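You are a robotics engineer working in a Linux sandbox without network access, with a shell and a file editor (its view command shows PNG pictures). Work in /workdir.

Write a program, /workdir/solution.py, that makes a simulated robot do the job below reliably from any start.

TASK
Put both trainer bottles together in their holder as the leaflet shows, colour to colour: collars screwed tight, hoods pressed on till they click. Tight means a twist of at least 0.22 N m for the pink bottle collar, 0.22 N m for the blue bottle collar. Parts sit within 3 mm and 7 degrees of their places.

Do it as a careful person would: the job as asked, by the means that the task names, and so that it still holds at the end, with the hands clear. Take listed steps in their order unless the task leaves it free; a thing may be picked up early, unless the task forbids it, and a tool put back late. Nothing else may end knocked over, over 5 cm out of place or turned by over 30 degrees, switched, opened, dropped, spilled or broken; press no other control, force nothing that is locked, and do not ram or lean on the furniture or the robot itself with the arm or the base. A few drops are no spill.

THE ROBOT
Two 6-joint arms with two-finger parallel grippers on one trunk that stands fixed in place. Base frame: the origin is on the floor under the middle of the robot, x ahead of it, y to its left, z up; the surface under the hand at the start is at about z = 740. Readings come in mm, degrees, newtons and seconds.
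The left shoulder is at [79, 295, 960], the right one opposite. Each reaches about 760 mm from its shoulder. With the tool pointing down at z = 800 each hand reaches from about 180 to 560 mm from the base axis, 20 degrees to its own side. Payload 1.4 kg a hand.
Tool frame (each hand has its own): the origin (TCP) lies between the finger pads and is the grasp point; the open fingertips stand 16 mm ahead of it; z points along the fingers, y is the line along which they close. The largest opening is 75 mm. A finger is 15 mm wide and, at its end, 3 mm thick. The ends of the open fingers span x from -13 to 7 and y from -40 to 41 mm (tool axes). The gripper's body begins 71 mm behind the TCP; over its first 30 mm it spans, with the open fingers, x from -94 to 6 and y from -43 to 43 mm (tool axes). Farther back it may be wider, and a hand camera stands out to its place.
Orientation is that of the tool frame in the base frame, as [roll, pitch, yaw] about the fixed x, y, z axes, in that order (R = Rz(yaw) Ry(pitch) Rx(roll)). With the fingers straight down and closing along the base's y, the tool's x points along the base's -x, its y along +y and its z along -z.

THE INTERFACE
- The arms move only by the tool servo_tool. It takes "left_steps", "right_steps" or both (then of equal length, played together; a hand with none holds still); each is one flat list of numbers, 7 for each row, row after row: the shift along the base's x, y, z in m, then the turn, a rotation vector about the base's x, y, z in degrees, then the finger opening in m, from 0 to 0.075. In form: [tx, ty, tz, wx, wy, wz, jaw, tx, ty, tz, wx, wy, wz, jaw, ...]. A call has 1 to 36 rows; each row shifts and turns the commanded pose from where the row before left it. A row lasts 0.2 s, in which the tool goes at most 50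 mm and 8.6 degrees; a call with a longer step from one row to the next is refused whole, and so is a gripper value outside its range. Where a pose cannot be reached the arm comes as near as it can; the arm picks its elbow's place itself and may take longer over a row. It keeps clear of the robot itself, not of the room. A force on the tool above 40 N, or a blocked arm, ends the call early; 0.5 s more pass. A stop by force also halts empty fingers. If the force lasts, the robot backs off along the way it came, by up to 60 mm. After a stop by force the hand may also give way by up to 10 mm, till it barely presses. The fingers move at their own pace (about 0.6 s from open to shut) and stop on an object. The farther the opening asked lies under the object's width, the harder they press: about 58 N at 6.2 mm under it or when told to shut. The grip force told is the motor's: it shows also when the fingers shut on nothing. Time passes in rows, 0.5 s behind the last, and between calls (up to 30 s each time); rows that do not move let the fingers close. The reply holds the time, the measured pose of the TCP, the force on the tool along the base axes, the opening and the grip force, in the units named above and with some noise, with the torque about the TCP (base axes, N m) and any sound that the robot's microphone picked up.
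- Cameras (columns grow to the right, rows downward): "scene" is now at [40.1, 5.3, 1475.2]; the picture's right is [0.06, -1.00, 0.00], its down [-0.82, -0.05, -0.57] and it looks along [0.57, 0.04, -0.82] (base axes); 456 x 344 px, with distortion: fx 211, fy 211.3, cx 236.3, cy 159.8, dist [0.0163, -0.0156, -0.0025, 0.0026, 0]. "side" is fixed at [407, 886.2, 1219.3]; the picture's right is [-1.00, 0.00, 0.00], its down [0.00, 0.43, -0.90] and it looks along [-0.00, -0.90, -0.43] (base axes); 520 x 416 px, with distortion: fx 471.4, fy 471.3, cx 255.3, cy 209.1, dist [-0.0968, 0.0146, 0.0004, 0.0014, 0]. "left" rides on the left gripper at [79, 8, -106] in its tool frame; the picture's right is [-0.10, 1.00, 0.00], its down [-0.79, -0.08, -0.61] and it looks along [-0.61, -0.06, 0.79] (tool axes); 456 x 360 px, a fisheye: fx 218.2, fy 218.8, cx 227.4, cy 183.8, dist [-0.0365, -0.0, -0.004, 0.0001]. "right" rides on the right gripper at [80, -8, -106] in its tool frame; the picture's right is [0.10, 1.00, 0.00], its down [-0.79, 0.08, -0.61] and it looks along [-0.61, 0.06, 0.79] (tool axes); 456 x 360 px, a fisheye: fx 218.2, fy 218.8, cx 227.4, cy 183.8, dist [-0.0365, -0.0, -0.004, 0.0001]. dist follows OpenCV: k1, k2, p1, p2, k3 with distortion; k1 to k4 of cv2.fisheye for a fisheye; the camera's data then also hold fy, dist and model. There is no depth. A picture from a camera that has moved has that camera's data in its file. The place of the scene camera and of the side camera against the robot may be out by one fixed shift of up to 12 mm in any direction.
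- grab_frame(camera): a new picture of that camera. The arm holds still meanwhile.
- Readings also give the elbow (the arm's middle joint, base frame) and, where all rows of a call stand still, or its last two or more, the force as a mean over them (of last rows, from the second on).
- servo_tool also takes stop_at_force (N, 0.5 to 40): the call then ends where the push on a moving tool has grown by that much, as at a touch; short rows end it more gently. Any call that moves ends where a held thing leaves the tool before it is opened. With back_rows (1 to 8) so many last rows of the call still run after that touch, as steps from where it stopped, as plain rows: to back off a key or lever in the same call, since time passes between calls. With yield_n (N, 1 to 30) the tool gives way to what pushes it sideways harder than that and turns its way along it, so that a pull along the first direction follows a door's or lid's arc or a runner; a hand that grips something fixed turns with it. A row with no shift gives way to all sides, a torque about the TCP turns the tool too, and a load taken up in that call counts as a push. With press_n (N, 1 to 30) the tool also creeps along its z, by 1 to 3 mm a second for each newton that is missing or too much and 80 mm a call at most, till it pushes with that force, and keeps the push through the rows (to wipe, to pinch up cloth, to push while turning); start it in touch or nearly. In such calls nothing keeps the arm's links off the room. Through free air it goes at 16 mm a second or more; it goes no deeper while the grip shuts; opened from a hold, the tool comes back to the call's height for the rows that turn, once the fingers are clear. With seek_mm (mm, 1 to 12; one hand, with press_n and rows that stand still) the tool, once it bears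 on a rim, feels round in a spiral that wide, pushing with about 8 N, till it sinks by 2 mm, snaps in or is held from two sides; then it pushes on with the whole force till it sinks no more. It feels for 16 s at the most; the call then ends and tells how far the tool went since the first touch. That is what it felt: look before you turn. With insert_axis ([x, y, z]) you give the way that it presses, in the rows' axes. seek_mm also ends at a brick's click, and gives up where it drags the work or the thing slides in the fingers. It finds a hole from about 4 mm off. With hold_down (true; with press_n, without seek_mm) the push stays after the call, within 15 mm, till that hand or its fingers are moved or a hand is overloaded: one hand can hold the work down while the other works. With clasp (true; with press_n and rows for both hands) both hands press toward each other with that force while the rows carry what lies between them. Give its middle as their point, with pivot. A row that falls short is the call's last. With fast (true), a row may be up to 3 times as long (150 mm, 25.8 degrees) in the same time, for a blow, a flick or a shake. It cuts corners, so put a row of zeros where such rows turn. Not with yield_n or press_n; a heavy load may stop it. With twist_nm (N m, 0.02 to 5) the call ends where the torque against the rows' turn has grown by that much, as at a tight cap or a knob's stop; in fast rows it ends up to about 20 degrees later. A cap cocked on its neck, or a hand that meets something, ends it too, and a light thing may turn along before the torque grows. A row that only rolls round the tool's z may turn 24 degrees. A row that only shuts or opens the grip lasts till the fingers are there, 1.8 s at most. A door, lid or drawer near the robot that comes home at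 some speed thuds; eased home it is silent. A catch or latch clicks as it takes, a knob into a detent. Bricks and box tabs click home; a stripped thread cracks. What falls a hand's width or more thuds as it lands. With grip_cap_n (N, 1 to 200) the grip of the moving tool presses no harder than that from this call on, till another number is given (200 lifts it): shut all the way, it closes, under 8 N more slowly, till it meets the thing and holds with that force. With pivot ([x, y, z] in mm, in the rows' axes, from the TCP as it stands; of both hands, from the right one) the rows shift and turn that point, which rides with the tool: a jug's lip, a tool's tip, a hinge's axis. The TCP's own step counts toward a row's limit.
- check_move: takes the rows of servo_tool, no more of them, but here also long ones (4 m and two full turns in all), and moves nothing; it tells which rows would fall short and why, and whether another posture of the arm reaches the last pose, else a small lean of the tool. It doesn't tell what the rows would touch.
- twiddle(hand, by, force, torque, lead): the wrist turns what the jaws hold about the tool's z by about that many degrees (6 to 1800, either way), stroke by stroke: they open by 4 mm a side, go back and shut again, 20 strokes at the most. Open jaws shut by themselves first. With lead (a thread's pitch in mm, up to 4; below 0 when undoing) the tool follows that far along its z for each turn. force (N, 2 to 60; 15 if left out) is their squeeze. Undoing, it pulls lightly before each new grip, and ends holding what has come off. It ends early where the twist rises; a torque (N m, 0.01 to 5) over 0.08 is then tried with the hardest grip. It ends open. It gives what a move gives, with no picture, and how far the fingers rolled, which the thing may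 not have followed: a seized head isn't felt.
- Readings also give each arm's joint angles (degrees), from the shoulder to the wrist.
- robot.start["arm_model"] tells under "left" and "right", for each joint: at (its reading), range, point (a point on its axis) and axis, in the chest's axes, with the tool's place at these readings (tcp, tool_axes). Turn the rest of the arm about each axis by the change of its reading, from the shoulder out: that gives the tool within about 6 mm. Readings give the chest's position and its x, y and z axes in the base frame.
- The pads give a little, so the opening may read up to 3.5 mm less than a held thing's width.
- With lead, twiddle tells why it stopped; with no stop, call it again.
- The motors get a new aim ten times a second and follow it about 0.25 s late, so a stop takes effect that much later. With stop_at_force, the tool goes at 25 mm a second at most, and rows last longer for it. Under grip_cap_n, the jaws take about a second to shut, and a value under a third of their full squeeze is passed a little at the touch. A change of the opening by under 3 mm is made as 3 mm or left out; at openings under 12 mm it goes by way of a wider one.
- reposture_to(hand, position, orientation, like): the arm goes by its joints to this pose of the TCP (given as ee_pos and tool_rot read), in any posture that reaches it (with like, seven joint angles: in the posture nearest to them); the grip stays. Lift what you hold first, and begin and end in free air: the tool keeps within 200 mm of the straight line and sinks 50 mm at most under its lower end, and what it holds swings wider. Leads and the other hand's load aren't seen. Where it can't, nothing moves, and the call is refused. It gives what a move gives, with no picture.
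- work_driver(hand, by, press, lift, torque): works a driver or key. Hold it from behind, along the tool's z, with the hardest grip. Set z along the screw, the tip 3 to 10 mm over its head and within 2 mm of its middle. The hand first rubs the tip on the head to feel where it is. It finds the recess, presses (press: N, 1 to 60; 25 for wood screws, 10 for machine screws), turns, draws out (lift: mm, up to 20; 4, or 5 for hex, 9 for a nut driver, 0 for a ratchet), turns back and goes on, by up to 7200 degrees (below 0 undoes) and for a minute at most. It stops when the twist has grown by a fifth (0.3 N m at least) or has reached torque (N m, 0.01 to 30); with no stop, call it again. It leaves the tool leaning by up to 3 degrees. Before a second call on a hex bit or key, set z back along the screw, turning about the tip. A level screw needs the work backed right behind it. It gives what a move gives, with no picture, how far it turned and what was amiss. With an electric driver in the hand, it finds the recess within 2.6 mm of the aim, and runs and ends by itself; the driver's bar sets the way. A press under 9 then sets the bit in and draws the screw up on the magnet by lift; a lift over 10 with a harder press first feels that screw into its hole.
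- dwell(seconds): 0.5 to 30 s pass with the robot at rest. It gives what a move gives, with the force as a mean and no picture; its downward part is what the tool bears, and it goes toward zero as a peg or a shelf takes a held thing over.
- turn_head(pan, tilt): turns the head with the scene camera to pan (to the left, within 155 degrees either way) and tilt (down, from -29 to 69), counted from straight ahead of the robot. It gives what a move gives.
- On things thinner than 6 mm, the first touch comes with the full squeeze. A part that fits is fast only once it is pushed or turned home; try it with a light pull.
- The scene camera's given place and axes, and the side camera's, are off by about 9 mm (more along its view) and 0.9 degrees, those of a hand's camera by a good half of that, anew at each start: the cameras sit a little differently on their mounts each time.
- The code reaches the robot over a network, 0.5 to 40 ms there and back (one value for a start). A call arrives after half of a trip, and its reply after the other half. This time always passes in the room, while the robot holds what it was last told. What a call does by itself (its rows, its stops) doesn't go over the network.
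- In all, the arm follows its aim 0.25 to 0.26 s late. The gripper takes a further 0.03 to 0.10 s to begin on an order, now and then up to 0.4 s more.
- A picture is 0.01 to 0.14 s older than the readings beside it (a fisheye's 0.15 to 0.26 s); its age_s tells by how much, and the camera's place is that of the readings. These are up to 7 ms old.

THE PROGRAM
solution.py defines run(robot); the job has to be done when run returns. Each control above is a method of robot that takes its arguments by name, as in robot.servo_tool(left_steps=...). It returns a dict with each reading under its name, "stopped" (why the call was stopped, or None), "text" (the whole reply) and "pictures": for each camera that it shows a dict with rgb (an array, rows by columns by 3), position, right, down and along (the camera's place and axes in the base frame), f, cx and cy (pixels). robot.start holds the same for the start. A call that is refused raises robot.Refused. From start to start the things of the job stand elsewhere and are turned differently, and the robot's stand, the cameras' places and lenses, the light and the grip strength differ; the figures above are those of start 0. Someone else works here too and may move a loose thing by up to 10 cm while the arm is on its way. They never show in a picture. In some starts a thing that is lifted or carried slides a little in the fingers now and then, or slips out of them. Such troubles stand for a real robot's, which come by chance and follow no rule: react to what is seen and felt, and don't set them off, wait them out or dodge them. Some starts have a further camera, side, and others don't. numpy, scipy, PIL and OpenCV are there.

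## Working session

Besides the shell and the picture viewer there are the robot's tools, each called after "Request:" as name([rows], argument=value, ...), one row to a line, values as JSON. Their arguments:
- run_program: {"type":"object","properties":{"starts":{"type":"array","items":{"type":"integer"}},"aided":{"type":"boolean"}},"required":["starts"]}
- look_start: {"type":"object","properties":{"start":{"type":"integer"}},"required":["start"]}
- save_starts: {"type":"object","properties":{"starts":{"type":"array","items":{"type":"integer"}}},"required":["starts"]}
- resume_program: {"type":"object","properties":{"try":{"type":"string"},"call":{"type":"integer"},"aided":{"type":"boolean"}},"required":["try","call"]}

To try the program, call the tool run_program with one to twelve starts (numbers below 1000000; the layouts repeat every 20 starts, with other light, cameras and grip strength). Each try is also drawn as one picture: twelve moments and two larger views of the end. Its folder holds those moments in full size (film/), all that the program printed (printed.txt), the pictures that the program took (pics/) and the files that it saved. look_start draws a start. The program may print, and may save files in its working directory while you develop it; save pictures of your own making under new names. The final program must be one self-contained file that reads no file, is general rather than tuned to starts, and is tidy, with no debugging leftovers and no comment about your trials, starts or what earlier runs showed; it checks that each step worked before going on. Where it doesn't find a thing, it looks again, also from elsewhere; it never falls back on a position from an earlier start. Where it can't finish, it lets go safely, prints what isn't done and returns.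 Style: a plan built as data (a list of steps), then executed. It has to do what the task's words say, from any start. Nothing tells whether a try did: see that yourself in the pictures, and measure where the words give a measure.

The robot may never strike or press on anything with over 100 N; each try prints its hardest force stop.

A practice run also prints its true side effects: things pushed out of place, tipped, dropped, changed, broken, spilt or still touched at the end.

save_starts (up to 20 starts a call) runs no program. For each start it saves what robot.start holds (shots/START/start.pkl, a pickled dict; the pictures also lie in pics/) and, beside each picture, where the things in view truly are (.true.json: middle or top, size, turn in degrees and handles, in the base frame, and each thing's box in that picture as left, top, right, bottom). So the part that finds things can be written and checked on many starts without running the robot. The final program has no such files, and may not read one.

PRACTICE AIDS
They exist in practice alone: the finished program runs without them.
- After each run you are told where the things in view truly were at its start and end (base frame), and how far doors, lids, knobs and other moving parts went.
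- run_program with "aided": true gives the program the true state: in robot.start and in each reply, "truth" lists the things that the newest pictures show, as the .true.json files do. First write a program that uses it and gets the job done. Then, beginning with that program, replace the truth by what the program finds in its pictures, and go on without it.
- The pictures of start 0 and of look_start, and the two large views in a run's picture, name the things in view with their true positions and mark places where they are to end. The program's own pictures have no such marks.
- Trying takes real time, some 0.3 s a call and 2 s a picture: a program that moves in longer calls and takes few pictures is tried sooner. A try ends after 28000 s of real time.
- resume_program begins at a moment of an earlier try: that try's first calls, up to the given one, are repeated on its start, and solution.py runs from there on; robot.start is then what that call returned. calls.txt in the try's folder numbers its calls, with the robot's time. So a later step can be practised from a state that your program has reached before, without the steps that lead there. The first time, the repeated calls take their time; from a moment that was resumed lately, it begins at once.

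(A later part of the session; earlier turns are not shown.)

```bash
cd /workdir && cat src/f_rig.py
```

```text
# ---------------------------------------------------------------- moving and looking

SURVEY = [(330, 330, 960, 0, 5), (300, 430, 955, -35, 25), (440, 400, 950, -75, 5),
          (420, 230, 955, -45, 35), (400, 135, 950, -10, 15), (330, 190, 960, 45, 20)]
SEARCH_SHIFTS = [(10., 0., 10.), (70., 20., 15.), (-30., 50., 10.)]
ROW_SHIFT, ROW_TURN, CALL_ROWS = 45., np.radians(8.), 36
MOST_LAG = np.repeat([np.radians(2.5), 5.], 3)
COMPLIANCE = 1 / np.array([600., 600., 350., 22., 22., 22.])


def between(a, b, count):
    """So many poses in even steps from a to b, without a."""
    gap = a.gap(b)
    return [a.nudged(gap * (k + 1) / count) for k in range(count)]


def torques(hand, q):
    """N m on the joints for each newton that pushes the fingers upward."""
    tool, points, axes = forward(hand, q)
    return np.cross(axes, tool.apply(PINCH) - points)[:, 2] / 1000


class Rig:
    """The robot with what it knows: sends rows to the arms and feeds their pictures to the world."""

    def __init__(self, robot):
        self.robot, self.world = robot, World(robot.start)
        self.arms = self.world.arms
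        self.aim = {hand: read_pose(robot.start, hand) for hand in SIDE}
        self.jaw = dict.fromkeys(SIDE, OPEN)
        self.reading, self.way_out, self.taken_from, self.heard = {}, {}, {}, ""
        self.shifts = itertools.cycle(np.array(SEARCH_SHIFTS))
        self.note(robot.start)

    def note(self, reply):
        self.reading = {**self.reading, **reply}
        self.heard += str(reply.get("heard") or "")
        for hand, arm in self.arms.items():
            arm.q, arm.jaw = read_joints(self.reading, hand), self.reading[hand + "_gripper_width"]
            exact = inverse(hand, read_pose(self.reading, hand))
            if exact is not None and abs(exact - arm.q).max() < .003:
                arm.q = exact

    def send(self, paths, rest=1, **options):
        """Plays each hand's poses (as the motors read them), then rests some rows; tells why it stopped, if it did."""
        lines = {hand: [self.aim[hand]] for hand in paths}
        for hand, line in lines.items():
            for pose in paths[hand]:
                gap = line[-1].gap(pose)
                line += between(line[-1], pose, int(max(norm(gap[3:]) / ROW_SHIFT, norm(gap[:3]) / ROW_TURN)) + 1)
        count = max(len(line) for line in lines.values()) - 1 + rest
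        for first in range(0, count, CALL_ROWS):
            last = min(count, first + CALL_ROWS)
            stretches = {hand: (line + line[-1:] * count)[first:last + 1] for hand, line in lines.items()}
            reply = self.robot.servo_tool(**{hand + "_steps": self.rows(hand, stretches[hand]) for hand in paths},
                                          **options)
            self.note(reply)
            for hand, stretch in stretches.items():
                self.aim[hand] = self.reached(hand, stretch) if reply["stopped"] else stretch[-1]
            if reply["stopped"]:
                return reply["stopped"]
            if "out of reach" in reply["text"] and [hand for hand in paths if self.astray(hand)]:
                return "out of reach"
        return None

    def rows(self, hand, poses):
        steps = [a.gap(b) for a, b in zip(poses, poses[1:])]
        return np.round([[*step[3:] / 1000, *np.degrees(step[:3]), self.jaw[hand] / 1000] for step in steps],
                        7).ravel().tolist()

    def reached(self, hand, poses):
        """A stop leaves the command on the rows' line, as far along as the tool got."""
        here = read_pose(self.reading, hand)
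        return min(poses[:1] + [p for a, b in zip(poses, poses[1:]) for p in between(a, b, 8)], key=here.apart)

    def astray(self, hand):
        """Tells whether a free hand is farther from its aim than it can lag; if so, the aim is taken from the hand."""
        here = read_pose(self.reading, hand)
        lost = here.apart(self.aim[hand]) > 13
        if lost:
            self.aim[hand] = here
        return lost

    def sweep(self, hand, way):
        """Poses for the rows along a way of postures, gentle at both ends."""
        fine = np.concatenate([np.linspace(a, b, 16, endpoint=False) for a, b in zip(way, way[1:])] + [way[-1:]])
        poses = [forward(hand, q)[0] for q in fine]
        gaps = np.array([a.gap(b) for a, b in zip(poses, poses[1:])])
        effort = np.max([norm(gaps[:, 3:]) / 40, norm(gaps[:, :3]) / np.radians(7.3),
                         abs(np.diff(fine, axis=0)).max(1) / np.radians(7)], 0)
        along = np.r_[0, np.cumsum(effort + 1e-9)]
        shares = np.r_[.45, np.ones(int(along[-1])), .6, .25].cumsum()
        marks = shares / shares[-1] * along[-1]
        return [forward(hand, np.array([np.interp(m, along, joint) for joint in fine.T]))[0] for m in marks]

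    def postures(self, hand, pose):
        q = self.arms[hand].joints_for(pose)
        if joint_room(q) < -4:
            raise Stuck(f"out of the {hand} arm's reach")
        return q

    def withdraw(self, hand):
        """Takes a hand that is close to its work back the way it came."""
        if hand in self.way_out:
            self.glide(hand, self.way_out.pop(hand), pace=15)

    def travel(self, hand, goal):
        """Takes the arm to a posture by a free way, if need be after clearing the other arm away."""
        self.withdraw(hand)
        jaw, other = max(self.arms[hand].jaw, self.jaw[hand]), OTHER[hand]
        try:
            space = Space(self.world, hand, jaw)
            if space.clearance(goal) < min(5, Space(self.world, hand, jaw, others=[]).clearance(goal)):
                raise Stuck("the other arm is in the way")
            way = space.route(goal)
        except Stuck:
            self.withdraw(other)
            self.follow(other, Space(self.world, other, OPEN).route(rest_posture(other)))
            way = Space(self.world, hand, jaw).route(goal)
        if norm(goal - way[0]) > .02:
            self.follow(hand, way)

    def follow(self, hand, way):
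        stopped = self.send({hand: self.sweep(hand, way)})
        self.astray(hand)
        if stopped or norm(read_pose(self.reading, hand).p - forward(hand, way[-1])[0].p) > 25:
            raise Stuck(f"the {hand} arm did not get through: {stopped}")

    def glide(self, hand, *goals, pace=20., **options):
        """Moves the tool straight through true poses, pace mm a row, allowing for the arm's present lag."""
        line = [self.aim[hand]]
        lag = .85 * np.clip(read_pose(self.reading, hand).gap(line[0]), -MOST_LAG, MOST_LAG)
        for goal in goals:
            target = forward(hand, self.postures(hand, goal))[0].nudged(lag)
            line += between(line[-1], target, int(norm(target.p - line[-1].p) / pace) + 1)
        return self.send({hand: line[1:]}, **options)

    def sink(self, hand, goal):
        """Lowers the tool to a pose in short stages, till it is there or has twice been held up."""
        arm, stalls = self.arms[hand], 0
        while stalls < 2 and (above := arm.tool().p[2] - goal.p[2]) > 1.5:
            stage = [goal.moved(UP * height) for height in (above, max(above - 9, 0))]
            self.glide(hand, *stage, pace=3, stop_at_force=6)
            stalls += arm.tool().p[2] - goal.p[2] > above - 2.5

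    def trace(self, hand, path, push=0., **options):
        """Moves the tool through true poses, one a row, pushing down with about so many newtons."""
        postures = [self.postures(hand, pose) for pose in path]
        return self.send({hand: [forward(hand, q - push * COMPLIANCE * torques(hand, q))[0] for q in postures]},
                         **options)

    def relax(self, hand):
        """Takes the strain out of an arm, so that it doesn't spring when the fingers open."""
        self.send({hand: between(self.aim[hand], read_pose(self.reading, hand), 2)})

    def fingers(self, hand, jaw, force=None):
        self.jaw[hand] = jaw
        if self.send({hand: []}, rest=3, **({"grip_cap_n": force} if force else {})):
            self.send({hand: []}, rest=3)

    def shoot(self, hand):
        arm = self.arms[hand]
        return Shot(arm, self.robot.grab_frame(camera=hand)["pictures"][hand]["rgb"], arm.q, arm.jaw)

    def look(self, hand):
        return self.world.observe(self.shoot(hand))

    def tour(self, shift):
        """Pictures of the table from several sides, each hand over its own half."""
        shots = []
        for x, y, z, yaw, tilt in SURVEY:
            goals = {}
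            for hand, side in SIDE.items():
                place = (np.array([x, y, z + 100 * bool(load_balls(self.world, self.arms[hand]))]) + shift) * [1, side, 1]
                goal = inverse(hand, Pose(pointing(side * yaw, tilt), place))
                goals[hand] = goal if joint_room(goal) > 0 else self.arms[hand].q
            for hand in goals if self.world.known() and not shots else ():
                self.travel(hand, goals[hand])
            self.send({hand: self.sweep(hand, [self.arms[hand].q, goal]) for hand, goal in goals.items()})
            shots += [self.shoot(hand) for hand in SIDE]
        return shots

    def survey(self):
        """Looks the table over, calibrates the arms and finds the parts."""
        world, shots = self.world, self.tour(np.zeros(3))
        world.calibrate(shots)
        world.find(shots, list(world.parts.values()), standing, 8)
        for shot in shots:
            world.observe(shot)
        for kind in ("straw", "teat"):
            world.sort_by_colour(kind)
        world.note_fixtures()

    def search(self):
        """Looks the table over again, each time from other places."""
        self.world.recheck(self.tour(next(self.shifts)))
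```

```bash
cd /workdir && cat src/g_skills.py
```

```text
# ---------------------------------------------------------------- the job

IN_GRIP = np.r_[np.radians([1., 2., 1.5]), 1.3, .6, 1.3]
PITCH, TWIST, TWIST_GRIP, WRINGS = 3., .44, 36, 2
TURN_PUSH, PUSH_STEP, MOST_PUSH, PUSH_GRIP = 4., 4., 33., 36
MISSES = [(0, 0, 0), (0, 0, 0), (1.2, 0, 0), (-.6, 1, 0), (-.6, -1, 0), (0, 0, 0)]


class Worker(Rig):
    """The steps of the job and the moves that they are made of."""

    def watch(self, hands, part):
        """The best support for a part in the hands' pictures; full if they can't show it."""
        return max((seen[part] for seen in map(self.look, hands) if part in seen), default=1.)

    def offset(self, part):
        return part.pose.p - self.world.seat(part).p

    def squeezing(self, hand, width):
        return abs(self.arms[hand].jaw - width) < 5 and self.reading[hand + "_grip_force"] > 2

    def post(self, way, part):
        """Sets the other hand where its camera sees the seat and it is out of the way."""
        world, how, seat = self.world, HANDLING[part.kind], self.world.seat(part).p
        tools = [way.tool(seat + UP * rise) for rise in np.linspace(0, how.clear + 20, 6)]
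        tools += [way.tool(seat + UP * rise, turned) for turned in range(way.stroke, 0, -20) for rise in (0, 40)]
        visits = [self.postures(way.hand, tool) for tool in tools] + [self.arms[way.hand].q]
        stack, hand = [world.parts[part.colour, "well"], *world.stack(part.colour)], OTHER[way.hand]
        post = plan_view(world, hand, seat + UP * how.rim, heading(way.tool(seat, way.stroke / 2)), visits, stack)
        self.withdraw(hand)
        self.jaw[hand] = OPEN
        self.travel(hand, rest_posture(hand) if post is None else post)

    def still_there(self, hand, part):
        """Tells whether the hand's camera shows a standing part at its place, or a little beside it."""
        self.world.loosen([part], spread(1, 2, 2, 1) * (not part.fitted))
        return (self.watch([hand], part) > SEEN
                or self.world.refit([self.shoot(hand)], part, [levelled(part.pose)], spread(1, 8, 6, 2), SEEN))

    def approach(self, hand, part, grip, way_in):
        """Brings the tool to a pose in a part's frame by sight, along the way in, or round the part if it is at it."""
        arm, stops = self.arms[hand], 0

        def goal(share):
            return (levelled(part.pose) @ grip).moved(share * way_in)

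        start, end = (wrap(heading(tool) - bearing(hand, part.pose.p), 360) for tool in (arm.tool(), goal(0)))
        angles = np.radians(np.linspace(start - end, 0, int(abs(end - start) / 7.7) + 2))
        swing = [goal(0).turned(rz(angle), part.pose.p).moved(3 * UP) for angle in angles]
        if hand in self.way_out and arm.tool().apart(swing[0]) < 12:
            self.trace(hand, swing)
        else:
            self.travel(hand, self.postures(hand, goal(1)))
            if not self.still_there(hand, part):
                raise Stuck(f"the {part} is not where it was")
            self.way_out[hand] = goal(1)
            self.glide(hand, goal(.5))
            if not self.still_there(hand, part):
                raise Stuck(f"the {part} is not where it was")
            stops += bool(self.glide(hand, goal(0), pace=10, stop_at_force=10))
        self.way_out[hand] = goal(1)
        self.look(hand)
        for _ in range(3):
            if stops < 2 and norm(arm.tool().p - goal(0).p) > 1.5:
                stops += bool(self.glide(hand, goal(0), stop_at_force=10))
        if norm(arm.tool().p - goal(0).p) > 6:
            raise Stuck(f"the {hand} hand does not get to the {part}")

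    def shut(self, hand, part, force):
        """Shuts the fingers on a part, higher up if they meet something wider."""
        width = HANDLING[part.kind].width
        for _ in range(3):
            if part.kind in SOFT:
                self.fingers(hand, width + 5, 200)
                self.fingers(hand, width - 3)
            else:
                self.fingers(hand, 0, force)
            if self.squeezing(hand, width):
                return
            wider = self.arms[hand].jaw > width
            self.fingers(hand, opening(part))
            if not wider:
                break
            self.glide(hand, self.arms[hand].tool().moved(2 * UP))
        raise Stuck(f"the fingers did not get the {part}")

    def grasp(self, hand, part, grip, rise, force):
        """Gets a part between the fingers; from then on it goes with the hand."""
        arm = self.arms[hand]
        self.jaw[hand] = opening(part)
        self.approach(hand, part, grip, rise * UP)
        self.shut(hand, part, force)
        place = arm.tool().inverse() @ part.pose
        place.p -= (place.apply(UP * HANDLING[part.kind].grasp)[1]) * np.array([0, 1, 0])
        self.world.put(part, place, IN_GRIP, arm)

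    def release(self, part, pose, deviations):
        hand = part.arm.hand
        self.fingers(hand, opening(part))
        self.world.put(part, pose, deviations)
        self.way_out[hand] = self.arms[hand].tool().moved(UP * (part.shape.top - HANDLING[part.kind].grasp + 30))

    def holding(self, part):
        """Tells by the fingers and by sight whether a part is still in the hand, and how it sits there."""
        hand, how = part.arm.hand, HANDLING[part.kind]
        if not self.squeezing(hand, how.width):
            return False
        self.world.loosen([part], IN_GRIP)
        if self.watch([hand], part) > SURE:
            return True
        tool = part.arm.tool()
        guesses = [part.pose.turned(expm(tool.R[:, 1] * np.radians(swing)), tool.apply(PINCH)).moved(-slid * UP)
                   for swing in (0, -12, 12, -25, 25) for slid in (0, 5, 10)]
        shots = [self.shoot(either) for either in SIDE]
        return (self.world.refit(shots, part, guesses, spread(5, 5, 4, 4), SURE)
                or self.world.refit(shots, part, guesses[:1], spread(3, 3, 2, 2), SEEN))

    def check_hold(self, part):
        if not self.holding(part):
            raise Stuck(f"the {part} has left the hand")

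    def hand_pose(self, part, height):
        """The tool pose that holds the part upright at a height over its seat."""
        seat, pose = self.world.seat(part), part.pose
        yaw = pose.yaw + (wrap(seat.yaw - pose.yaw, np.pi) if part.kind == "ring" else 0)
        return Pose(rz(yaw), seat.p + UP * height) @ part.place.inverse()

    def bring(self, part, height):
        """Moves a held part to a height over its seat and looks at it from both hands."""
        hand = part.arm.hand
        self.glide(hand, self.hand_pose(part, height), pace=10)
        if self.watch([hand, OTHER[hand]], part) < SURE:
            self.check_hold(part)

    def line_up(self, part, height, tolerance):
        for _ in range(3):
            self.bring(part, height)
            if norm(self.offset(part)[:2]) < tolerance and self.offset(part)[2] > height - 3 and part.pose.lean < 2:
                break

    def take(self, part):
        hand, grip = plan_take(self.world, part)
        self.withdraw(hand)
        self.grasp(hand, part, grip, lift_of(self.world, part), HANDLING[part.kind].force)
        self.withdraw(hand)
        self.check_hold(part)

    def carry(self, part):
        """Takes a held part to above its seat and makes sure that the seat is there."""
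        world, hand = self.world, part.arm.hand
        way = plan_put(world, hand, part, part.place.inverse())
        if way.merit == -np.inf:
            self.put_back(part)
            raise Stuck(f"no way to the seat of the {part} with this grip")
        self.post(way, part)
        world.unsettle()
        host = [world.parts[part.colour, "well"], *world.stack(part.colour)][-1]
        seen = [self.look(OTHER[hand])]
        self.travel(hand, self.postures(hand, way.tool(world.seat(part).p + UP * (HANDLING[part.kind].clear + 20))))
        self.check_hold(part)
        seen.append(self.look(hand))
        if max((s[host] for s in seen if host in s), default=1) < SEEN:
            raise Stuck(f"the {host} is not where it was")
        return way

    def put_on(self, part):
        """Lines a held part up over its seat and lowers it; where it catches, it is lifted and aimed anew."""
        how, hand = HANDLING[part.kind], part.arm.hand
        self.way_out[hand] = self.hand_pose(part, how.clear + 20)
        if how.clear > how.mouth + 10:
            self.line_up(part, how.clear + 5, 3)
        self.bring(part, how.mouth + 12)
        for miss in MISSES:
            self.line_up(part, how.mouth + 4, 1.4)
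            self.sink(hand, self.hand_pose(part, how.drop).moved(miss))
            self.world.loosen([part], IN_GRIP)
            self.world.unsettle()
            self.watch(SIDE, part)
            if self.offset(part)[2] < how.rest:
                return
        raise Stuck(f"the {part} does not go on")

    def put_back(self, part):
        """Sets a held part down where it was taken from, or else where it is."""
        arm, rise = part.arm, HANDLING[part.kind].lift + 10
        goal = self.taken_from[part] @ part.place.inverse()
        try:
            self.travel(arm.hand, self.postures(arm.hand, goal.moved(UP * rise)))
        except Stuck:
            goal = arm.tool().moved(UP * (self.taken_from[part].p - part.pose.p))
        with suppress(Stuck):
            self.sink(arm.hand, goal)
        self.release(part, part.pose, spread(3, 3, 2, 2))

    def fit(self, part):
        """Step: puts a part on its seat; a collar is started on its thread and a hood is pressed till it clicks."""
        if not part.arm:
            self.taken_from[part] = levelled(part.pose)
            self.take(part)
        way = self.carry(part)
        self.heard = ""
        self.put_on(part)
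        if part.kind == "hood":
            self.press(part)
        part.fitted, hand, seat = True, way.hand, self.world.seat(part).p
        if part.kind == "collar":
            return self.twist(part, way.stroke, TURN_PUSH)
        self.release(part, Pose(part.pose.R, np.r_[part.pose.p[:2], seat[2]]), spread(3, 3, 1.5, 2))
        self.withdraw(hand)
        support, offset = self.watch(SIDE, part), self.offset(part)
        if part.kind != "hood" and (support < SEEN or norm(offset[:2]) > 2.6 or offset[2] > 3.5 or part.pose.lean > 6):
            part.fitted = False
            raise Stuck(f"the {part} does not sit right")

    def press(self, hood):
        """Pushes a held hood down till it clicks. The soft wrist would slide it aside, which each step makes up for."""
        arm, hand = hood.arm, hood.arm.hand
        self.fingers(hand, 0, PUSH_GRIP)
        q = self.postures(hand, self.hand_pose(hood, self.offset(hood)[2]))
        unseen = np.r_[0, arm.x[Arm.SAG], 0] * torques(hand, q)
        step = forward(hand, q)[0].gap(forward(hand, q - PUSH_STEP * (COMPLIANCE * torques(hand, q) + unseen))[0])
        for _ in range(14):
            push = self.reading[hand + "_contact_force"][2]
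            if "snap" in self.heard or push > MOST_PUSH or self.offset(hood)[2] < -6:
                break
            aside = read_pose(self.reading, hand).gap(forward(hand, q - push * unseen)[0]) * [1, 1, 1, 1, 1, 0]
            self.send({hand: between(self.aim[hand], self.aim[hand].nudged(step + .8 * aside), 2)}, rest=2)
        self.relax(hand)
        self.world.unsettle()
        if "snap" not in self.heard:
            raise Stuck(f"the {hood} has not clicked")

    def spiral(self, collar, degrees, pace):
        """The tool's poses for turning a held collar clockwise down its thread."""
        height, axis = self.offset(collar)[2], self.world.seat(collar).p
        start, angles = self.hand_pose(collar, height - 1.5), np.linspace(0, degrees, int(degrees / pace) + 2)
        return [start.turned(rz(-np.radians(a)), axis).moved(-UP * min(PITCH * a / 360, max(height, 0))) for a in angles]

    def let_collar_go(self, collar):
        pose = upright(self.world.seat(collar).p + UP * max(self.offset(collar)[2], 0))
        self.relax(collar.arm.hand)
        self.release(collar, pose, spread(.5, 1, .5, 1.2))
        self.world.unsettle()

    def twist(self, collar, degrees, push):
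        self.trace(collar.arm.hand, self.spiral(collar, degrees, 7.7), push, twist_nm=.3)
        self.let_collar_go(collar)

    def grasp_collar(self, collar, way, turned=0.):
        grip = levelled(collar.pose).inverse() @ way.tool(collar.pose.p, turned)
        self.grasp(way.hand, collar, grip, 45, TWIST_GRIP)

    def wrench(self, collar):
        """The way to turn a collar in long strokes, with the other hand looking on."""
        way = plan_work(self.world, collar, [grip_on("collar", 0, tilt) for tilt in TILTS])
        self.post(way, collar)
        return way

    def handles(self, colour):
        """The direction of a ring's handles in degrees, by sight; if they hardly show, the hands draw back."""
        world, ring = self.world, self.world.parts[colour, "ring"]
        guesses = [upright(world.seat(ring).p, degrees) for degrees in range(0, 180, 6)]
        for least in (SURE, SEEN):
            shots = [self.shoot(hand) for hand in SIDE]
            for shot in shots:
                world.observe(shot, [part for part in world.known() if part is not ring])
            if world.refit(shots, ring, guesses, spread(1, 6, 1.5, 1.5), least):
                for shot in shots:
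                    world.observe(shot, [ring])
                return np.degrees(ring.pose.yaw)
            for hand in SIDE:
                self.withdraw(hand)
        raise Stuck(f"the handles of the {ring} don't show")

    def screw_down(self, collar):
        """Step: screws a collar down till the bottle turns along with it."""
        way, before = self.wrench(collar), self.handles(collar.colour)
        for _ in range(int(1400 / way.stroke)):
            self.grasp_collar(collar, way)
            self.twist(collar, way.stroke, TURN_PUSH)
            after = self.handles(collar.colour)
            if (before - after + 15) % 180 - 15 > .7 * way.stroke and self.offset(collar)[2] < 2:
                return
            before = after
        if self.offset(collar)[2] > 2:
            raise Stuck(f"the {collar} does not go down its thread")

    def turn_bottle(self, collar, direction, tolerance):
        """Turns a bottle by its collar, always the tightening way, till the handles point in a direction (degrees)."""
        way = None
        for _ in range(12):
            error = (self.handles(collar.colour) - direction + tolerance) % 180 - tolerance
            if error < tolerance:
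                return
            way = way or self.wrench(collar)
            turn = min(error, way.stroke)
            self.grasp_collar(collar, way, (way.stroke - turn) / 2)
            self.twist(collar, turn, 0)
        raise Stuck(f"the {collar.colour} bottle does not turn as it should")

    def torque(self, hand, axis):
        """The twist on a hand about an upright line, N m."""
        lever = (self.arms[hand].tool().p - axis) / 1000
        return self.reading[hand + "_wrist_torque"][2] + np.cross(lever, self.reading[hand + "_contact_force"])[2]

    def tighten(self, collar):
        """Step: one hand holds the bottle while the other one tightens its collar, till it stays tight."""
        world, bottle = self.world, self.world.parts[collar.colour, "bottle"]
        hold, way = plan_tightening(world, collar)
        self.turn_bottle(collar, hold.spin, 10)
        for hand in SIDE:
            self.withdraw(hand)
            self.jaw[hand] = opening(collar)
        self.travel(way.hand, self.postures(way.hand, way.tool(collar.pose.p + 45 * UP)))
        tool = hold.tool(bottle.pose.p)
        self.approach(hold.hand, bottle, levelled(bottle.pose).inverse() @ tool, -SIDE_APPROACH * tool.R[:, 2])
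        self.shut(hold.hand, bottle, TWIST_GRIP)
        world.unsettle()
        firm = 0
        for _ in range(12):
            self.grasp_collar(collar, way)
            firm = firm + 1 if self.wring(collar, way) else 0
            self.let_collar_go(collar)
            if firm == WRINGS:
                self.fingers(hold.hand, opening(bottle))
                self.withdraw(way.hand)
                return self.withdraw(hold.hand)
        raise Stuck(f"the {collar} does not get tight")

    def wring(self, collar, way):
        """Turns a held collar on in small steps; tells whether both hands feel the full twist."""
        axis = self.world.seat(collar).p
        for tool in self.spiral(collar, way.stroke, 2):
            self.trace(way.hand, [tool], rest=3)
            if min(self.torque(way.hand, axis), -self.torque(OTHER[way.hand], axis)) > TWIST:
                return True
        return False

    def align(self, ring):
        """Step: turns a bottle till its handles lie along the holder."""
        collar = self.world.parts[ring.colour, "collar"]
        self.turn_bottle(collar, np.degrees(self.world.seat(ring).yaw), 2.5)

    def check(self, hood):
        """Step: makes sure that a finished bottle still wears its hood and has its handles along the holder."""
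        collar = self.world.parts[hood.colour, "collar"]
        self.wrench(collar)
        self.world.unsettle()
        if self.watch(SIDE, hood) < SEEN:
            raise Stuck(f"the {hood} is not on its bottle")
        self.turn_bottle(collar, np.degrees(self.world.seat(hood).yaw), 4)

    def recover(self):
        """After a mishap: keeps what is safely in a hand, lets go of the rest, and looks where things are."""
        for part in self.world.known():
            if part.arm and part.fitted:
                self.let_collar_go(part)
            elif part.arm and not self.squeezing(part.arm.hand, HANDLING[part.kind].width):
                self.fingers(part.arm.hand, OPEN)
                part.place = part.arm = None
        for hand, arm in self.arms.items():
            if not load_balls(self.world, arm) and self.jaw[hand] == 0 and arm.jaw > 5:
                self.fingers(hand, min(OPEN, arm.jaw + 15))
        for hand in SIDE:
            self.withdraw(hand)
        self.search()

    def finish(self):
        """Sets down whatever is still in a hand and takes both hands clear."""
        for part in self.world.known():
            if part.arm:
                self.put_back(part)
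        for hand in SIDE:
            self.withdraw(hand)
        for hand in SIDE:
            self.travel(hand, rest_posture(hand))


PLAN = ([("fit", colour, kind) for kind in ("bottle", "ring", "straw", "teat") for colour in COLOURS]
        + [(action, colour, kind) for colour in COLOURS
           for action, kind in (("fit", "collar"), ("screw_down", "collar"), ("tighten", "collar"), ("align", "ring"))]
        + [(action, colour, "hood") for action in ("fit", "check") for colour in COLOURS])
TRIES = 5


def execute(worker, plan, done):
    """Works through the plan. A step that fails is tried again, and so is one whose part has come off."""
    parts, failures = worker.world.parts, dict.fromkeys(plan, 0)
    while len(done) < len(plan) and max(failures.values()) < TRIES:
        step = action, colour, kind = next(step for step in plan if step not in done)
        try:
            if failures[step]:
                worker.recover()
                done -= {other for other in done if not parts[other[1:]].fitted}
                if step != next(other for other in plan if other not in done):
                    continue
            for part in (parts[colour, kind], parts["pink", "well"], parts["blue", "well"]):
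                if part.place is None:
                    raise Stuck(f"the {part} has not been found")
            getattr(worker, action)(parts[colour, kind])
            done.add(step)
        except (Stuck, worker.robot.Refused) as trouble:
            failures[step] += 1
            print(f"{action} {colour} {kind}: {trouble}")


def run(robot):
    worker, done = Worker(robot), set()
    worker.survey()
    execute(worker, PLAN, done)
    try:
        worker.finish()
    except (Stuck, robot.Refused) as trouble:
        print(f"The hands are not clear: {trouble}")
    left = [" ".join(step).replace("_", " ") for step in PLAN if step not in done]
    print("Not done: " + ", ".join(left) if left else "Both bottles are put together.")
```

```bash
cd /workdir && cat dev/hooks.py dev/x5.py; cat t_sd.py t_wr.py t_seat.py lk.py
```

```text
# ---- development harness
import pickle, os, time, sys, traceback
np.set_printoptions(precision=1, suppress=True, linewidth=200)
def P(*a):
    with open('out.txt','a') as f: print(*a,file=f)
class Proxy:
    """Counts the calls and logs them."""
    def __init__(s,robot,n=0): s.r=robot; s.start=robot.start; s.Refused=robot.Refused; s.n=n; s.truth=None; s.t=0; pickle.dump(robot.start,open('start.pkl','wb'))
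    def __getattr__(s,name):
        def call(**kw):
            r=getattr(s.r,name)(**kw); s.n+=1
            if r.get('truth'): s.truth=r['truth']
            s.t=r.get('time_s',s.t)
            e={k:v for k,v in r.items() if k not in('pictures','text','arm_model')}
            if name=='grab_frame': e['png']=cv2.imencode('.png',r['pictures'][kw['camera']]['rgb'])[1]
            else: e['text']=r.get('text')
            with open('calls.pkl','ab') as f: pickle.dump((s.n,name,kw,e),f)
            if r.get('stopped'): P('   STOP',s.n,r['stopped'])
            if r.get('heard'): P('   HEARD',s.n,r['heard'])
            if name!='grab_frame':
                odd=[l for l in (r.get('text') or '').split('\n') if not l.startswith(('left_','right_','time_s','chest','head pan','stops so far','left joints','right joints','heard'))]
                if odd: P('   TEXT',s.n,odd)
            return r
        return call
def freeze(w):
    return dict(x={h:a.x.copy() for h,a in w.arms.items()},q={h:(a.q.copy(),a.jaw) for h,a in w.arms.items()},cov=w.cov.astype(np.float64),last={a.hand:q for a,q in w.last_seen.items()},
        parts={k:(None if p.place is None else (p.place.R.copy(),p.place.p.copy()),p.arm.hand if p.arm else None,p.fitted,w.slot[p].start) for k,p in w.parts.items()},
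        stands={(p.colour,p.kind):s for p,s in w.stands.items()},back=w.back,trays={c:(t.R,t.p) for c,t in w.trays.items()},wb={h:a.white_balance for h,a in w.arms.items()},mount={h:(a.nominal_mount.R,a.nominal_mount.p) for h,a in w.arms.items()})
def thaw(w,d):
    for h,a in w.arms.items():
        a.x=d['x'][h].copy(); a.q,a.jaw=d['q'][h]; a.white_balance=d['wb'][h]; a.nominal_mount=Pose(*d['mount'][h]); w.last_seen[a]=d['last'][h]
    for k,p in w.parts.items():
        pl,h,p.fitted,st=d['parts'][k]; p.place=None if pl is None else Pose(pl[0].copy(),pl[1].copy()); p.arm=w.arms[h] if h else None; w.slot[p]=slice(st,st+6)
    if d['cov'] is not None: w.cov=d['cov'].copy()
    w.stands={w.parts[k]:s for k,s in d['stands'].items()}; w.back=d['back']; w.trays={c:Pose(*t) for c,t in d.get('trays',{}).items()}
def truth_of(T,part):
    key={'well':'holder','teat':'wide teat','straw':'straw','bottle':part.colour+' trainer','ring':part.colour+' handle','collar':part.colour+' bottle collar','hood':part.colour+' teat hood'}[part.kind]
    T=[t for t in T or [] if key in t['name']]
    if not T: return None
    t=min(T,key=lambda t:norm(np.array(t['centre'])-part.pose.p)); c=np.array(t['centre'],float)
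    if part.kind=='well': c=c+rz(np.radians(t['yaw']))[:,0]*(-65 if part.colour=='pink' else 65)
    return c,t
class Dev:
    def save_state(s,tag):
        pickle.dump(dict(n=s.robot.n,world=freeze(s.world),aim={h:(a.R,a.p) for h,a in s.aim.items()},jaw=dict(s.jaw),way_out={h:(a.R,a.p) for h,a in s.way_out.items()},taken={(p.colour,p.kind):(a.R,a.p) for p,a in s.taken_from.items()},heard=s.heard,extra=getattr(s,'extra',None)),open(f'state_{tag}.pkl','wb')); P(f'#### state {tag} call {s.robot.n} t={s.robot.t}')
    def load_state(s,path):
        d=pickle.load(open(path,'rb')); thaw(s.world,d['world']); s.aim={h:Pose(*a) for h,a in d['aim'].items()}; s.jaw=d['jaw']; s.robot.n=d['n']; s.extra=d['extra']; s.note(s.robot.start)
        s.way_out={h:Pose(*a) for h,a in d.get('way_out',{}).items()}; s.taken_from={s.world.parts[k]:Pose(*a) for k,a in d.get('taken',{}).items()}; s.heard=d.get('heard','')
    def look(s,hand):
        shot=s.shoot(hand); before=freeze(s.world); before['cov']=before['cov'].astype(np.float32); sup=s.world.observe(shot); after=freeze(s.world); after['cov']=None
        with open('looks.pkl','ab') as f: pickle.dump((s.robot.n,hand,before,after,{(p.colour,p.kind):v for p,v in sup.items()}),f)
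        txt=''
        for p in s.world.known():
            if p.arm and all(q.place is not None for q in s.world.parts.values() if q.kind in('well','bottle')):
                seat=s.world.seat(p); txt+=f' | held {p.kind} {sup.get(p,-1):.2f} in {p.place.p} lean {p.pose.lean:.1f} off {p.pose.p-seat.p}'
                a,b=truth_of(s.robot.truth,p),truth_of(s.robot.truth,s.world.parts[p.colour,'well' if p.kind=='bottle' else 'bottle'])
                if a and b: txt+=f" true {(a[0]-b[0])[:2]} z{a[1]['foot_top_z']} t{a[1]['tilt']}"
        P(f'  look {s.robot.n} {hand[0]}',' '.join(f'{p.colour[0]}{p.kind[:2]}{v*10:.0f}' for p,v in sup.items()),txt)
        return sup
    def report(s,colour=None):
        for p in s.world.known():
            a=truth_of(s.robot.truth,p)
            if colour is None or p.colour==colour and (p.fitted or p.kind=='well'):
                P('     ',p,p.pose.p,f'lean {p.pose.lean:.1f} yaw {np.degrees(p.pose.yaw):.0f}',*(() if a is None else ('true',a[0],a[1]['foot_top_z'],a[1]['yaw'],a[1]['tilt'])))
    def status(s,hand,tag=''):
        m=read_pose(s.reading,hand); g=m.gap(s.aim[hand]); r=s.reading
        P(f'   {tag} n{s.robot.n} z {s.arms[hand].tool().p[2]:.1f} lag {g[3:]} {np.degrees(g[:3])} F {r[hand+"_contact_force"]} T {r[hand+"_wrist_torque"]} w {r[hand+"_gripper_width"]} g {r[hand+"_grip_force"]}')
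    def yaws(s,c,kinds=KINDS):
        out=''
        for k in kinds:
            p=s.world.parts[c,k]; a=p.place is not None and truth_of(s.robot.truth,p)
            if a and (p.fitted or p.arm or k=='well'): out+=f" {k[:2]} {a[0]} y{a[1]['yaw']:.0f} t{a[1]['tilt']}"
        P('     T',out)
def resumed(cls,robot,d,tag):
    now=robot.start; p=Proxy(robot); p.start=pickle.load(open(f'/workdir/runs/{d}/start.pkl','rb')); pickle.dump(p.start,open('start.pkl','wb'))
    s=cls(p); p.start=now; s.load_state(f'/workdir/runs/{d}/state_{tag}.pkl'); return s
HALF=True; CAP=760; TRIES=3
class Late(Exception): pass
class X(Dev,Worker):
    pressing=False
    def send(s,paths,rest=1,**kw):
        if s.robot.t>CAP: raise Late()
        r=Worker.send(s,paths,rest,**kw)
        if s.pressing:
            for h in paths: s.status(h,'press')
        return r
    def fingers(s,hand,jaw,force=None):
        Worker.fingers(s,hand,jaw,force); s.status(hand,f'fingers {hand} {jaw} {force}')
    def sink(s,hand,goal):
        Worker.sink(s,hand,goal); s.status(hand,f'sunk to {goal.p[2]:.1f}')
    def press(s,hood):
        s.pressing=True; hand=hood.arm.hand
        try: Worker.press(s,hood)
        finally: s.pressing=False; s.shoot(OTHER[hand]); s.yaws(hood.colour,('well','bottle','collar','hood'))
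    def handles(s,colour):
        y=Worker.handles(s,colour); P('  handles',round(y,1)); s.yaws(colour,('well','bottle','ring','teat','collar')); return y
    def twist(s,collar,degrees,push):
        h=collar.arm.hand
        s.trace(h,s.spiral(collar,degrees,7.7),push,twist_nm=.3); s.status(h,f'twisted {degrees:.0f}'); s.let_collar_go(collar)
    def wring(s,collar,way):
        axis=s.world.seat(collar).p; o=OTHER[way.hand]; log=[(round(s.torque(way.hand,axis),2),round(-s.torque(o,axis),2))]; tight=False
        path=s.spiral(collar,way.stroke,2); s.shoot(way.hand); s.yaws(collar.colour,('bottle','ring','teat','collar'))
        for k,tool in enumerate(path):
            s.trace(way.hand,[tool],rest=3); log.append((round(s.torque(way.hand,axis),2),round(-s.torque(o,axis),2)))
            if min(s.torque(way.hand,axis),-s.torque(o,axis))>TWIST: tight=True; break
        P('  wring',way.hand,[(float(a),float(b)) for a,b in log],tight); s.shoot(way.hand); s.yaws(collar.colour,('bottle','ring','teat','collar'))
        return tight
    def recover(s):
        P('  RECOVER',s.robot.n); Worker.recover(s); s.report()
def logged(name):
    def f(s,part):
        P(f'===== {name} {part} call {s.robot.n} t={s.robot.t} cpu={time.process_time():.0f}')
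        try: getattr(Worker,name)(s,part)
        except (Stuck,s.robot.Refused) as e: P('  FAIL',name,part,e); s.save_state(f'fail_{name}_{part.colour}_{part.kind}_{s.robot.n}'); raise
        s.yaws(part.colour); s.save_state(f'{name}_{part.colour}_{part.kind}')
    return f
for _n in ('fit','screw_down','tighten','align','check'): setattr(X,_n,logged(_n))
X.retighten=logged('tighten')
def run(robot):
    s,done=X(Proxy(robot)),set()
    colour=COLOURS[int(os.getcwd()[-1])%2] if os.getcwd()[-1].isdigit() else 'pink'
    plan=[p for p in PLAN if p[1]==colour or p[2]=='bottle']+[('retighten',colour,'collar')] if HALF else PLAN
    try:
        s.survey(); s.save_state('survey'); s.report()
        execute(s,plan,done)
        s.finish()
    except Late: print('late')
    except Exception: P(traceback.format_exc()); print(traceback.format_exc()[-300:])
    print('left',len(plan)-len(done),'t',s.robot.t,'calls',s.robot.n)
import sys,re,glob
for d in sorted(glob.glob(f'runs/{sys.argv[1]}_*')):
    try: L=open(d+'/out.txt').read().split('\n')
    except: continue
    out=[];prev=None;step='';tw=''
    for l in L:
        if l.startswith('====='): step=l.split()[1]; out.append('\n  '+' '.join(l.split()[1:3])) if step=='screw_down' else 0
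        m=re.search(r'twisted (\d+).*F (\[.*?\])',l)
        if m: tw=m.group(2).replace(' ','')
        b=re.search(r' bo \[(.*?)\] y(-?\d+)',l); c=re.search(r' co \[(.*?)\] y(-?\d+)',l); w=re.search(r' we \[(.*?)\]',l)
        if l.startswith('     T') and b and c:
            cur=int(b.group(2)),int(c.group(2)),c.group(1).split()[-1]
            if prev and step=='screw_down' and cur!=prev: out.append(f"{(prev[1]-cur[1])%360}/{(prev[0]-cur[0]+20)%360-20}@{cur[2][1:3]}"+(tw if '-f' in sys.argv else ''))
            prev=cur
    print(d,' '.join(out))
import sys,re,glob
for d in sorted(glob.glob(f'runs/{sys.argv[1]}*')):
    try: L=open(d+'/out.txt').read().split('\n')
    except: continue
    def yw(l):
        b=re.search(r' bo \[(.*?)\] y(-?\d+)',l); c=re.search(r' co \[(.*?)\] y(-?\d+)',l); t=re.search(r' te \[(.*?)\] y(-?\d+)',l); r=re.search(r' ri \[(.*?)\] y(-?\d+)',l)
        return f"rel{(int(c.group(2))-int(b.group(2)))%360} bo{b.group(2)} z{c.group(1).split()[-1][1:3]}" if b and c else '?'
    for i,l in enumerate(L):
        if l.startswith('===== tighten'): print(d[-2:],l[:40])
        if l.startswith('  wring'):
            v=eval(l[l.index('['):l.rindex(']')+1]); print('   ',l.split()[1][0],yw(L[i-1]) if L[i-1].startswith('     T') else '','->',yw(L[i+1]),' '.join(f'{a*100:.0f}/{b*100:.0f}' for a,b in v),l.split()[-1])
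import sys,glob; sys.path.insert(0,'/workdir'); args=sys.argv[1:]; sys.argv=['x']
from lk import load
import numpy as np
def get(T,name,near=None):
    L=[t for t in T if name in t['name']]
    if near is not None: L=[t for t in L if np.hypot(*(np.array(t['centre'][:2])-near[:2]))<8]
    return L[0] if L else None
for d in sorted(sum((glob.glob(f'runs/{a}*') for a in args),[])):
    C=load(d+'/calls.pkl')
    for col in ('pink','blue'):
        seq=[]
        for n,name,kw,e in C:
            T=e.get('truth') or []
            if name!='grab_frame': continue
            b=get(T,col+' trainer'); c=b and get(T,col+' bottle collar',np.array(b['centre']))
            if c and c['centre'][2]<866 and c['centre'][2]>850 and b['centre'][2]==804:
                te=get(T,'teat',np.array(b['centre'])); te=get([t for t in T if 'hood' not in t['name']],'teat',np.array(b['centre'])); st=get(T,'straw',np.array(b['centre'])); ri=get(T,'handle',np.array(b['centre']))
                seq.append((n,(b['yaw']-c['yaw'])%360,c['centre'][2],*c['foot_top_z'],c['tilt'],te and (te['yaw']-b['yaw'])%360,st and (st['yaw']-b['yaw'])%360,ri and (ri['yaw']-b['yaw'])%360,te and te['foot_top_z'],st and st['foot_top_z']))
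        if len(seq)<5: continue
        a=0;out=[];last=None
        for s in seq:
            if last is not None: a+=(s[1]-last+30)%360-30
            last=s[1]; out.append((a,s))
        lo,hi=-1e9,1e9
        for a_,s in out:
            if s[5]==0 and a_>100:
                z=(a-a_)/120
                lo=max(lo,s[2]-.5-z); hi=min(hi,s[2]+.5-z)
        print(d,col,'total',a,f'final z {lo:.2f}..{hi:.2f}')
        p=None
        for a_,s in out:
            if p is None or abs(a_-p)>1: print('     ',s[0],f'{a_-a:5.0f}',s[2:]); p=a_
import sys,pickle; sys.path.insert(0,'/workdir/dev')
from tools import *
import re
src=open('/workdir/dev/hooks.py').read()
exec(src[:src.index('class Dev')])
def load(f):
    out=[]
    if not os.path.exists(f): return out
    with open(f,'rb') as h:
        while 1:
            try: out.append(pickle.load(h))
            except EOFError: return out
class Run:
    def __init__(s,d):
        s.d=d; s.calls={c[0]:c for c in load(d+'/calls.pkl')}; s.looks={l[0]:l for l in load(d+'/looks.pkl')}
        n=int(re.search(r'start(\d+)',d).group(1))
        s.start=pickle.load(open(d+'/start.pkl','rb')) if os.path.exists(d+'/start.pkl') else pickle.load(open(f'/workdir/shots/{n}/start.pkl','rb'))
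    def at(s,n,after=True):
        _,hand,b,a,sup=s.looks[n]; w=World(s.start); thaw(w,b)
        if after: thaw(w,a)
        arm=w.arms[hand]; return w,Shot(arm,cv2.imdecode(s.calls[n][3]['png'],1),arm.q,arm.jaw)
if __name__=='__main__':
    ims=[];runs={}
    for a in sys.argv[1:]:
        d,n=a.split(':'); r=runs.get(d) or runs.setdefault(d,Run('/workdir/runs/'+d)); raw=n.endswith('r'); n=int(n.rstrip('r')); w,s=r.at(n)
        im=np.ascontiguousarray(cv2.resize(s.rgb[:,:,::-1],None,fx=2,fy=2,interpolation=cv2.INTER_CUBIC)[::-1,::-1] if raw else overlay(w,s,2)); cv2.putText(im,a,(5,20),0,.7,(0,0,255),2); ims.append(im)
    grid(ims,2)
```

```bash
cd /workdir && ls runs | tail -14; for s in 75 81 82; do echo == $s; grep -n -E "FAIL|=====|RECOVER|handles" runs/015_start$s/out.txt | cut -c1-150 | tail -32; done
```

```text
014_start60
014_start61
015_start72
015_start73
015_start74
015_start75
015_start76
015_start77
015_start78
015_start79
015_start80
015_start81
015_start82
015_start83
== 75
171:===== fit blue collar call 197 t=190.0 cpu=22
201:===== screw_down blue collar call 235 t=232.4 cpu=24
202:  handles 162.7
210:  handles 18.0
216:  handles 102.9
222:  handles 17.5
228:  handles 130.3
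234:  handles 103.4
240:  handles 54.0
246:  handles 50.3
252:  handles 163.4
258:  handles 64.1
262:===== tighten blue collar call 327 t=388.5 cpu=36
263:  handles 64.2
286:===== align blue ring call 376 t=450.4 cpu=40
287:  handles 60.4
295:  handles 3.9
299:===== fit blue hood call 392 t=472.4 cpu=44
334:===== check blue hood call 433 t=515.3 cpu=47
337:  handles 3.8
341:===== tighten blue collar call 438 t=520.0 cpu=48
342:  handles 3.8
350:  handles 83.8
356:  handles 69.3
360:  FAIL tighten blue collar the blue bottle is not where it was
362:  RECOVER 472
377:===== tighten blue collar call 493 t=593.4 cpu=57
378:  handles 67.3
382:  FAIL tighten blue collar the blue bottle is not where it was
384:  RECOVER 501
399:===== tighten blue collar call 522 t=630.1 cpu=61
400:  FAIL tighten blue collar the handles of the blue ring don't show
== 81
58:===== fit blue bottle call 71 t=81.2 cpu=12
129:===== fit blue ring call 136 t=130.0 cpu=16
159:  FAIL fit blue ring out of the right arm's reach
161:  RECOVER 175
176:===== fit blue ring call 196 t=182.7 cpu=23
179:  FAIL fit blue ring no way to the seat of the blue ring with this grip
181:  RECOVER 207
196:===== fit blue ring call 228 t=228.0 cpu=25
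232:===== fit blue straw call 266 t=267.1 cpu=28
259:===== fit blue teat call 305 t=300.3 cpu=31
285:===== fit blue collar call 337 t=329.3 cpu=33
315:===== screw_down blue collar call 370 t=367.9 cpu=36
316:  handles 110.1
322:  handles 108.7
328:  handles 106.7
334:  handles 51.7
340:  handles 174.3
346:  handles 165.0
352:  handles 107.7
358:  handles 64.9
364:  handles 142.2
368:===== tighten blue collar call 449 t=489.7 cpu=48
369:  FAIL tighten blue collar the handles of the blue ring don't show
371:  RECOVER 453
386:===== tighten blue collar call 473 t=515.0 cpu=52
387:  handles 141.8
395:  handles 102.0
399:  FAIL tighten blue collar the blue bottle is not where it was
401:  RECOVER 496
416:===== tighten blue collar call 517 t=573.7 cpu=58
417:  handles 102.9
421:  FAIL tighten blue collar the blue bottle is not where it was
== 82
16:===== fit pink bottle call 18 t=16.3 cpu=7
43:===== fit blue bottle call 56 t=56.9 cpu=9
105:===== fit pink ring call 120 t=107.3 cpu=14
156:===== fit pink straw call 174 t=157.5 cpu=17
179:===== fit pink teat call 206 t=188.1 cpu=20
223:===== fit pink collar call 251 t=223.4 cpu=24
253:===== screw_down pink collar call 292 t=269.6 cpu=27
254:  handles 162.9
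262:  handles 65.8
268:  handles 173.1
274:  handles 56.7
280:  handles 9.6
288:  FAIL screw_down pink collar the handles of the pink ring don't show
290:  RECOVER 360
305:===== screw_down pink collar call 380 t=399.7 cpu=36
306:  handles 126.7
309:  FAIL screw_down pink collar the pink collar is not where it was
311:  RECOVER 386
326:===== screw_down pink collar call 406 t=432.5 cpu=40
327:  handles 128.5
330:  FAIL screw_down pink collar the pink collar is not where it was
```

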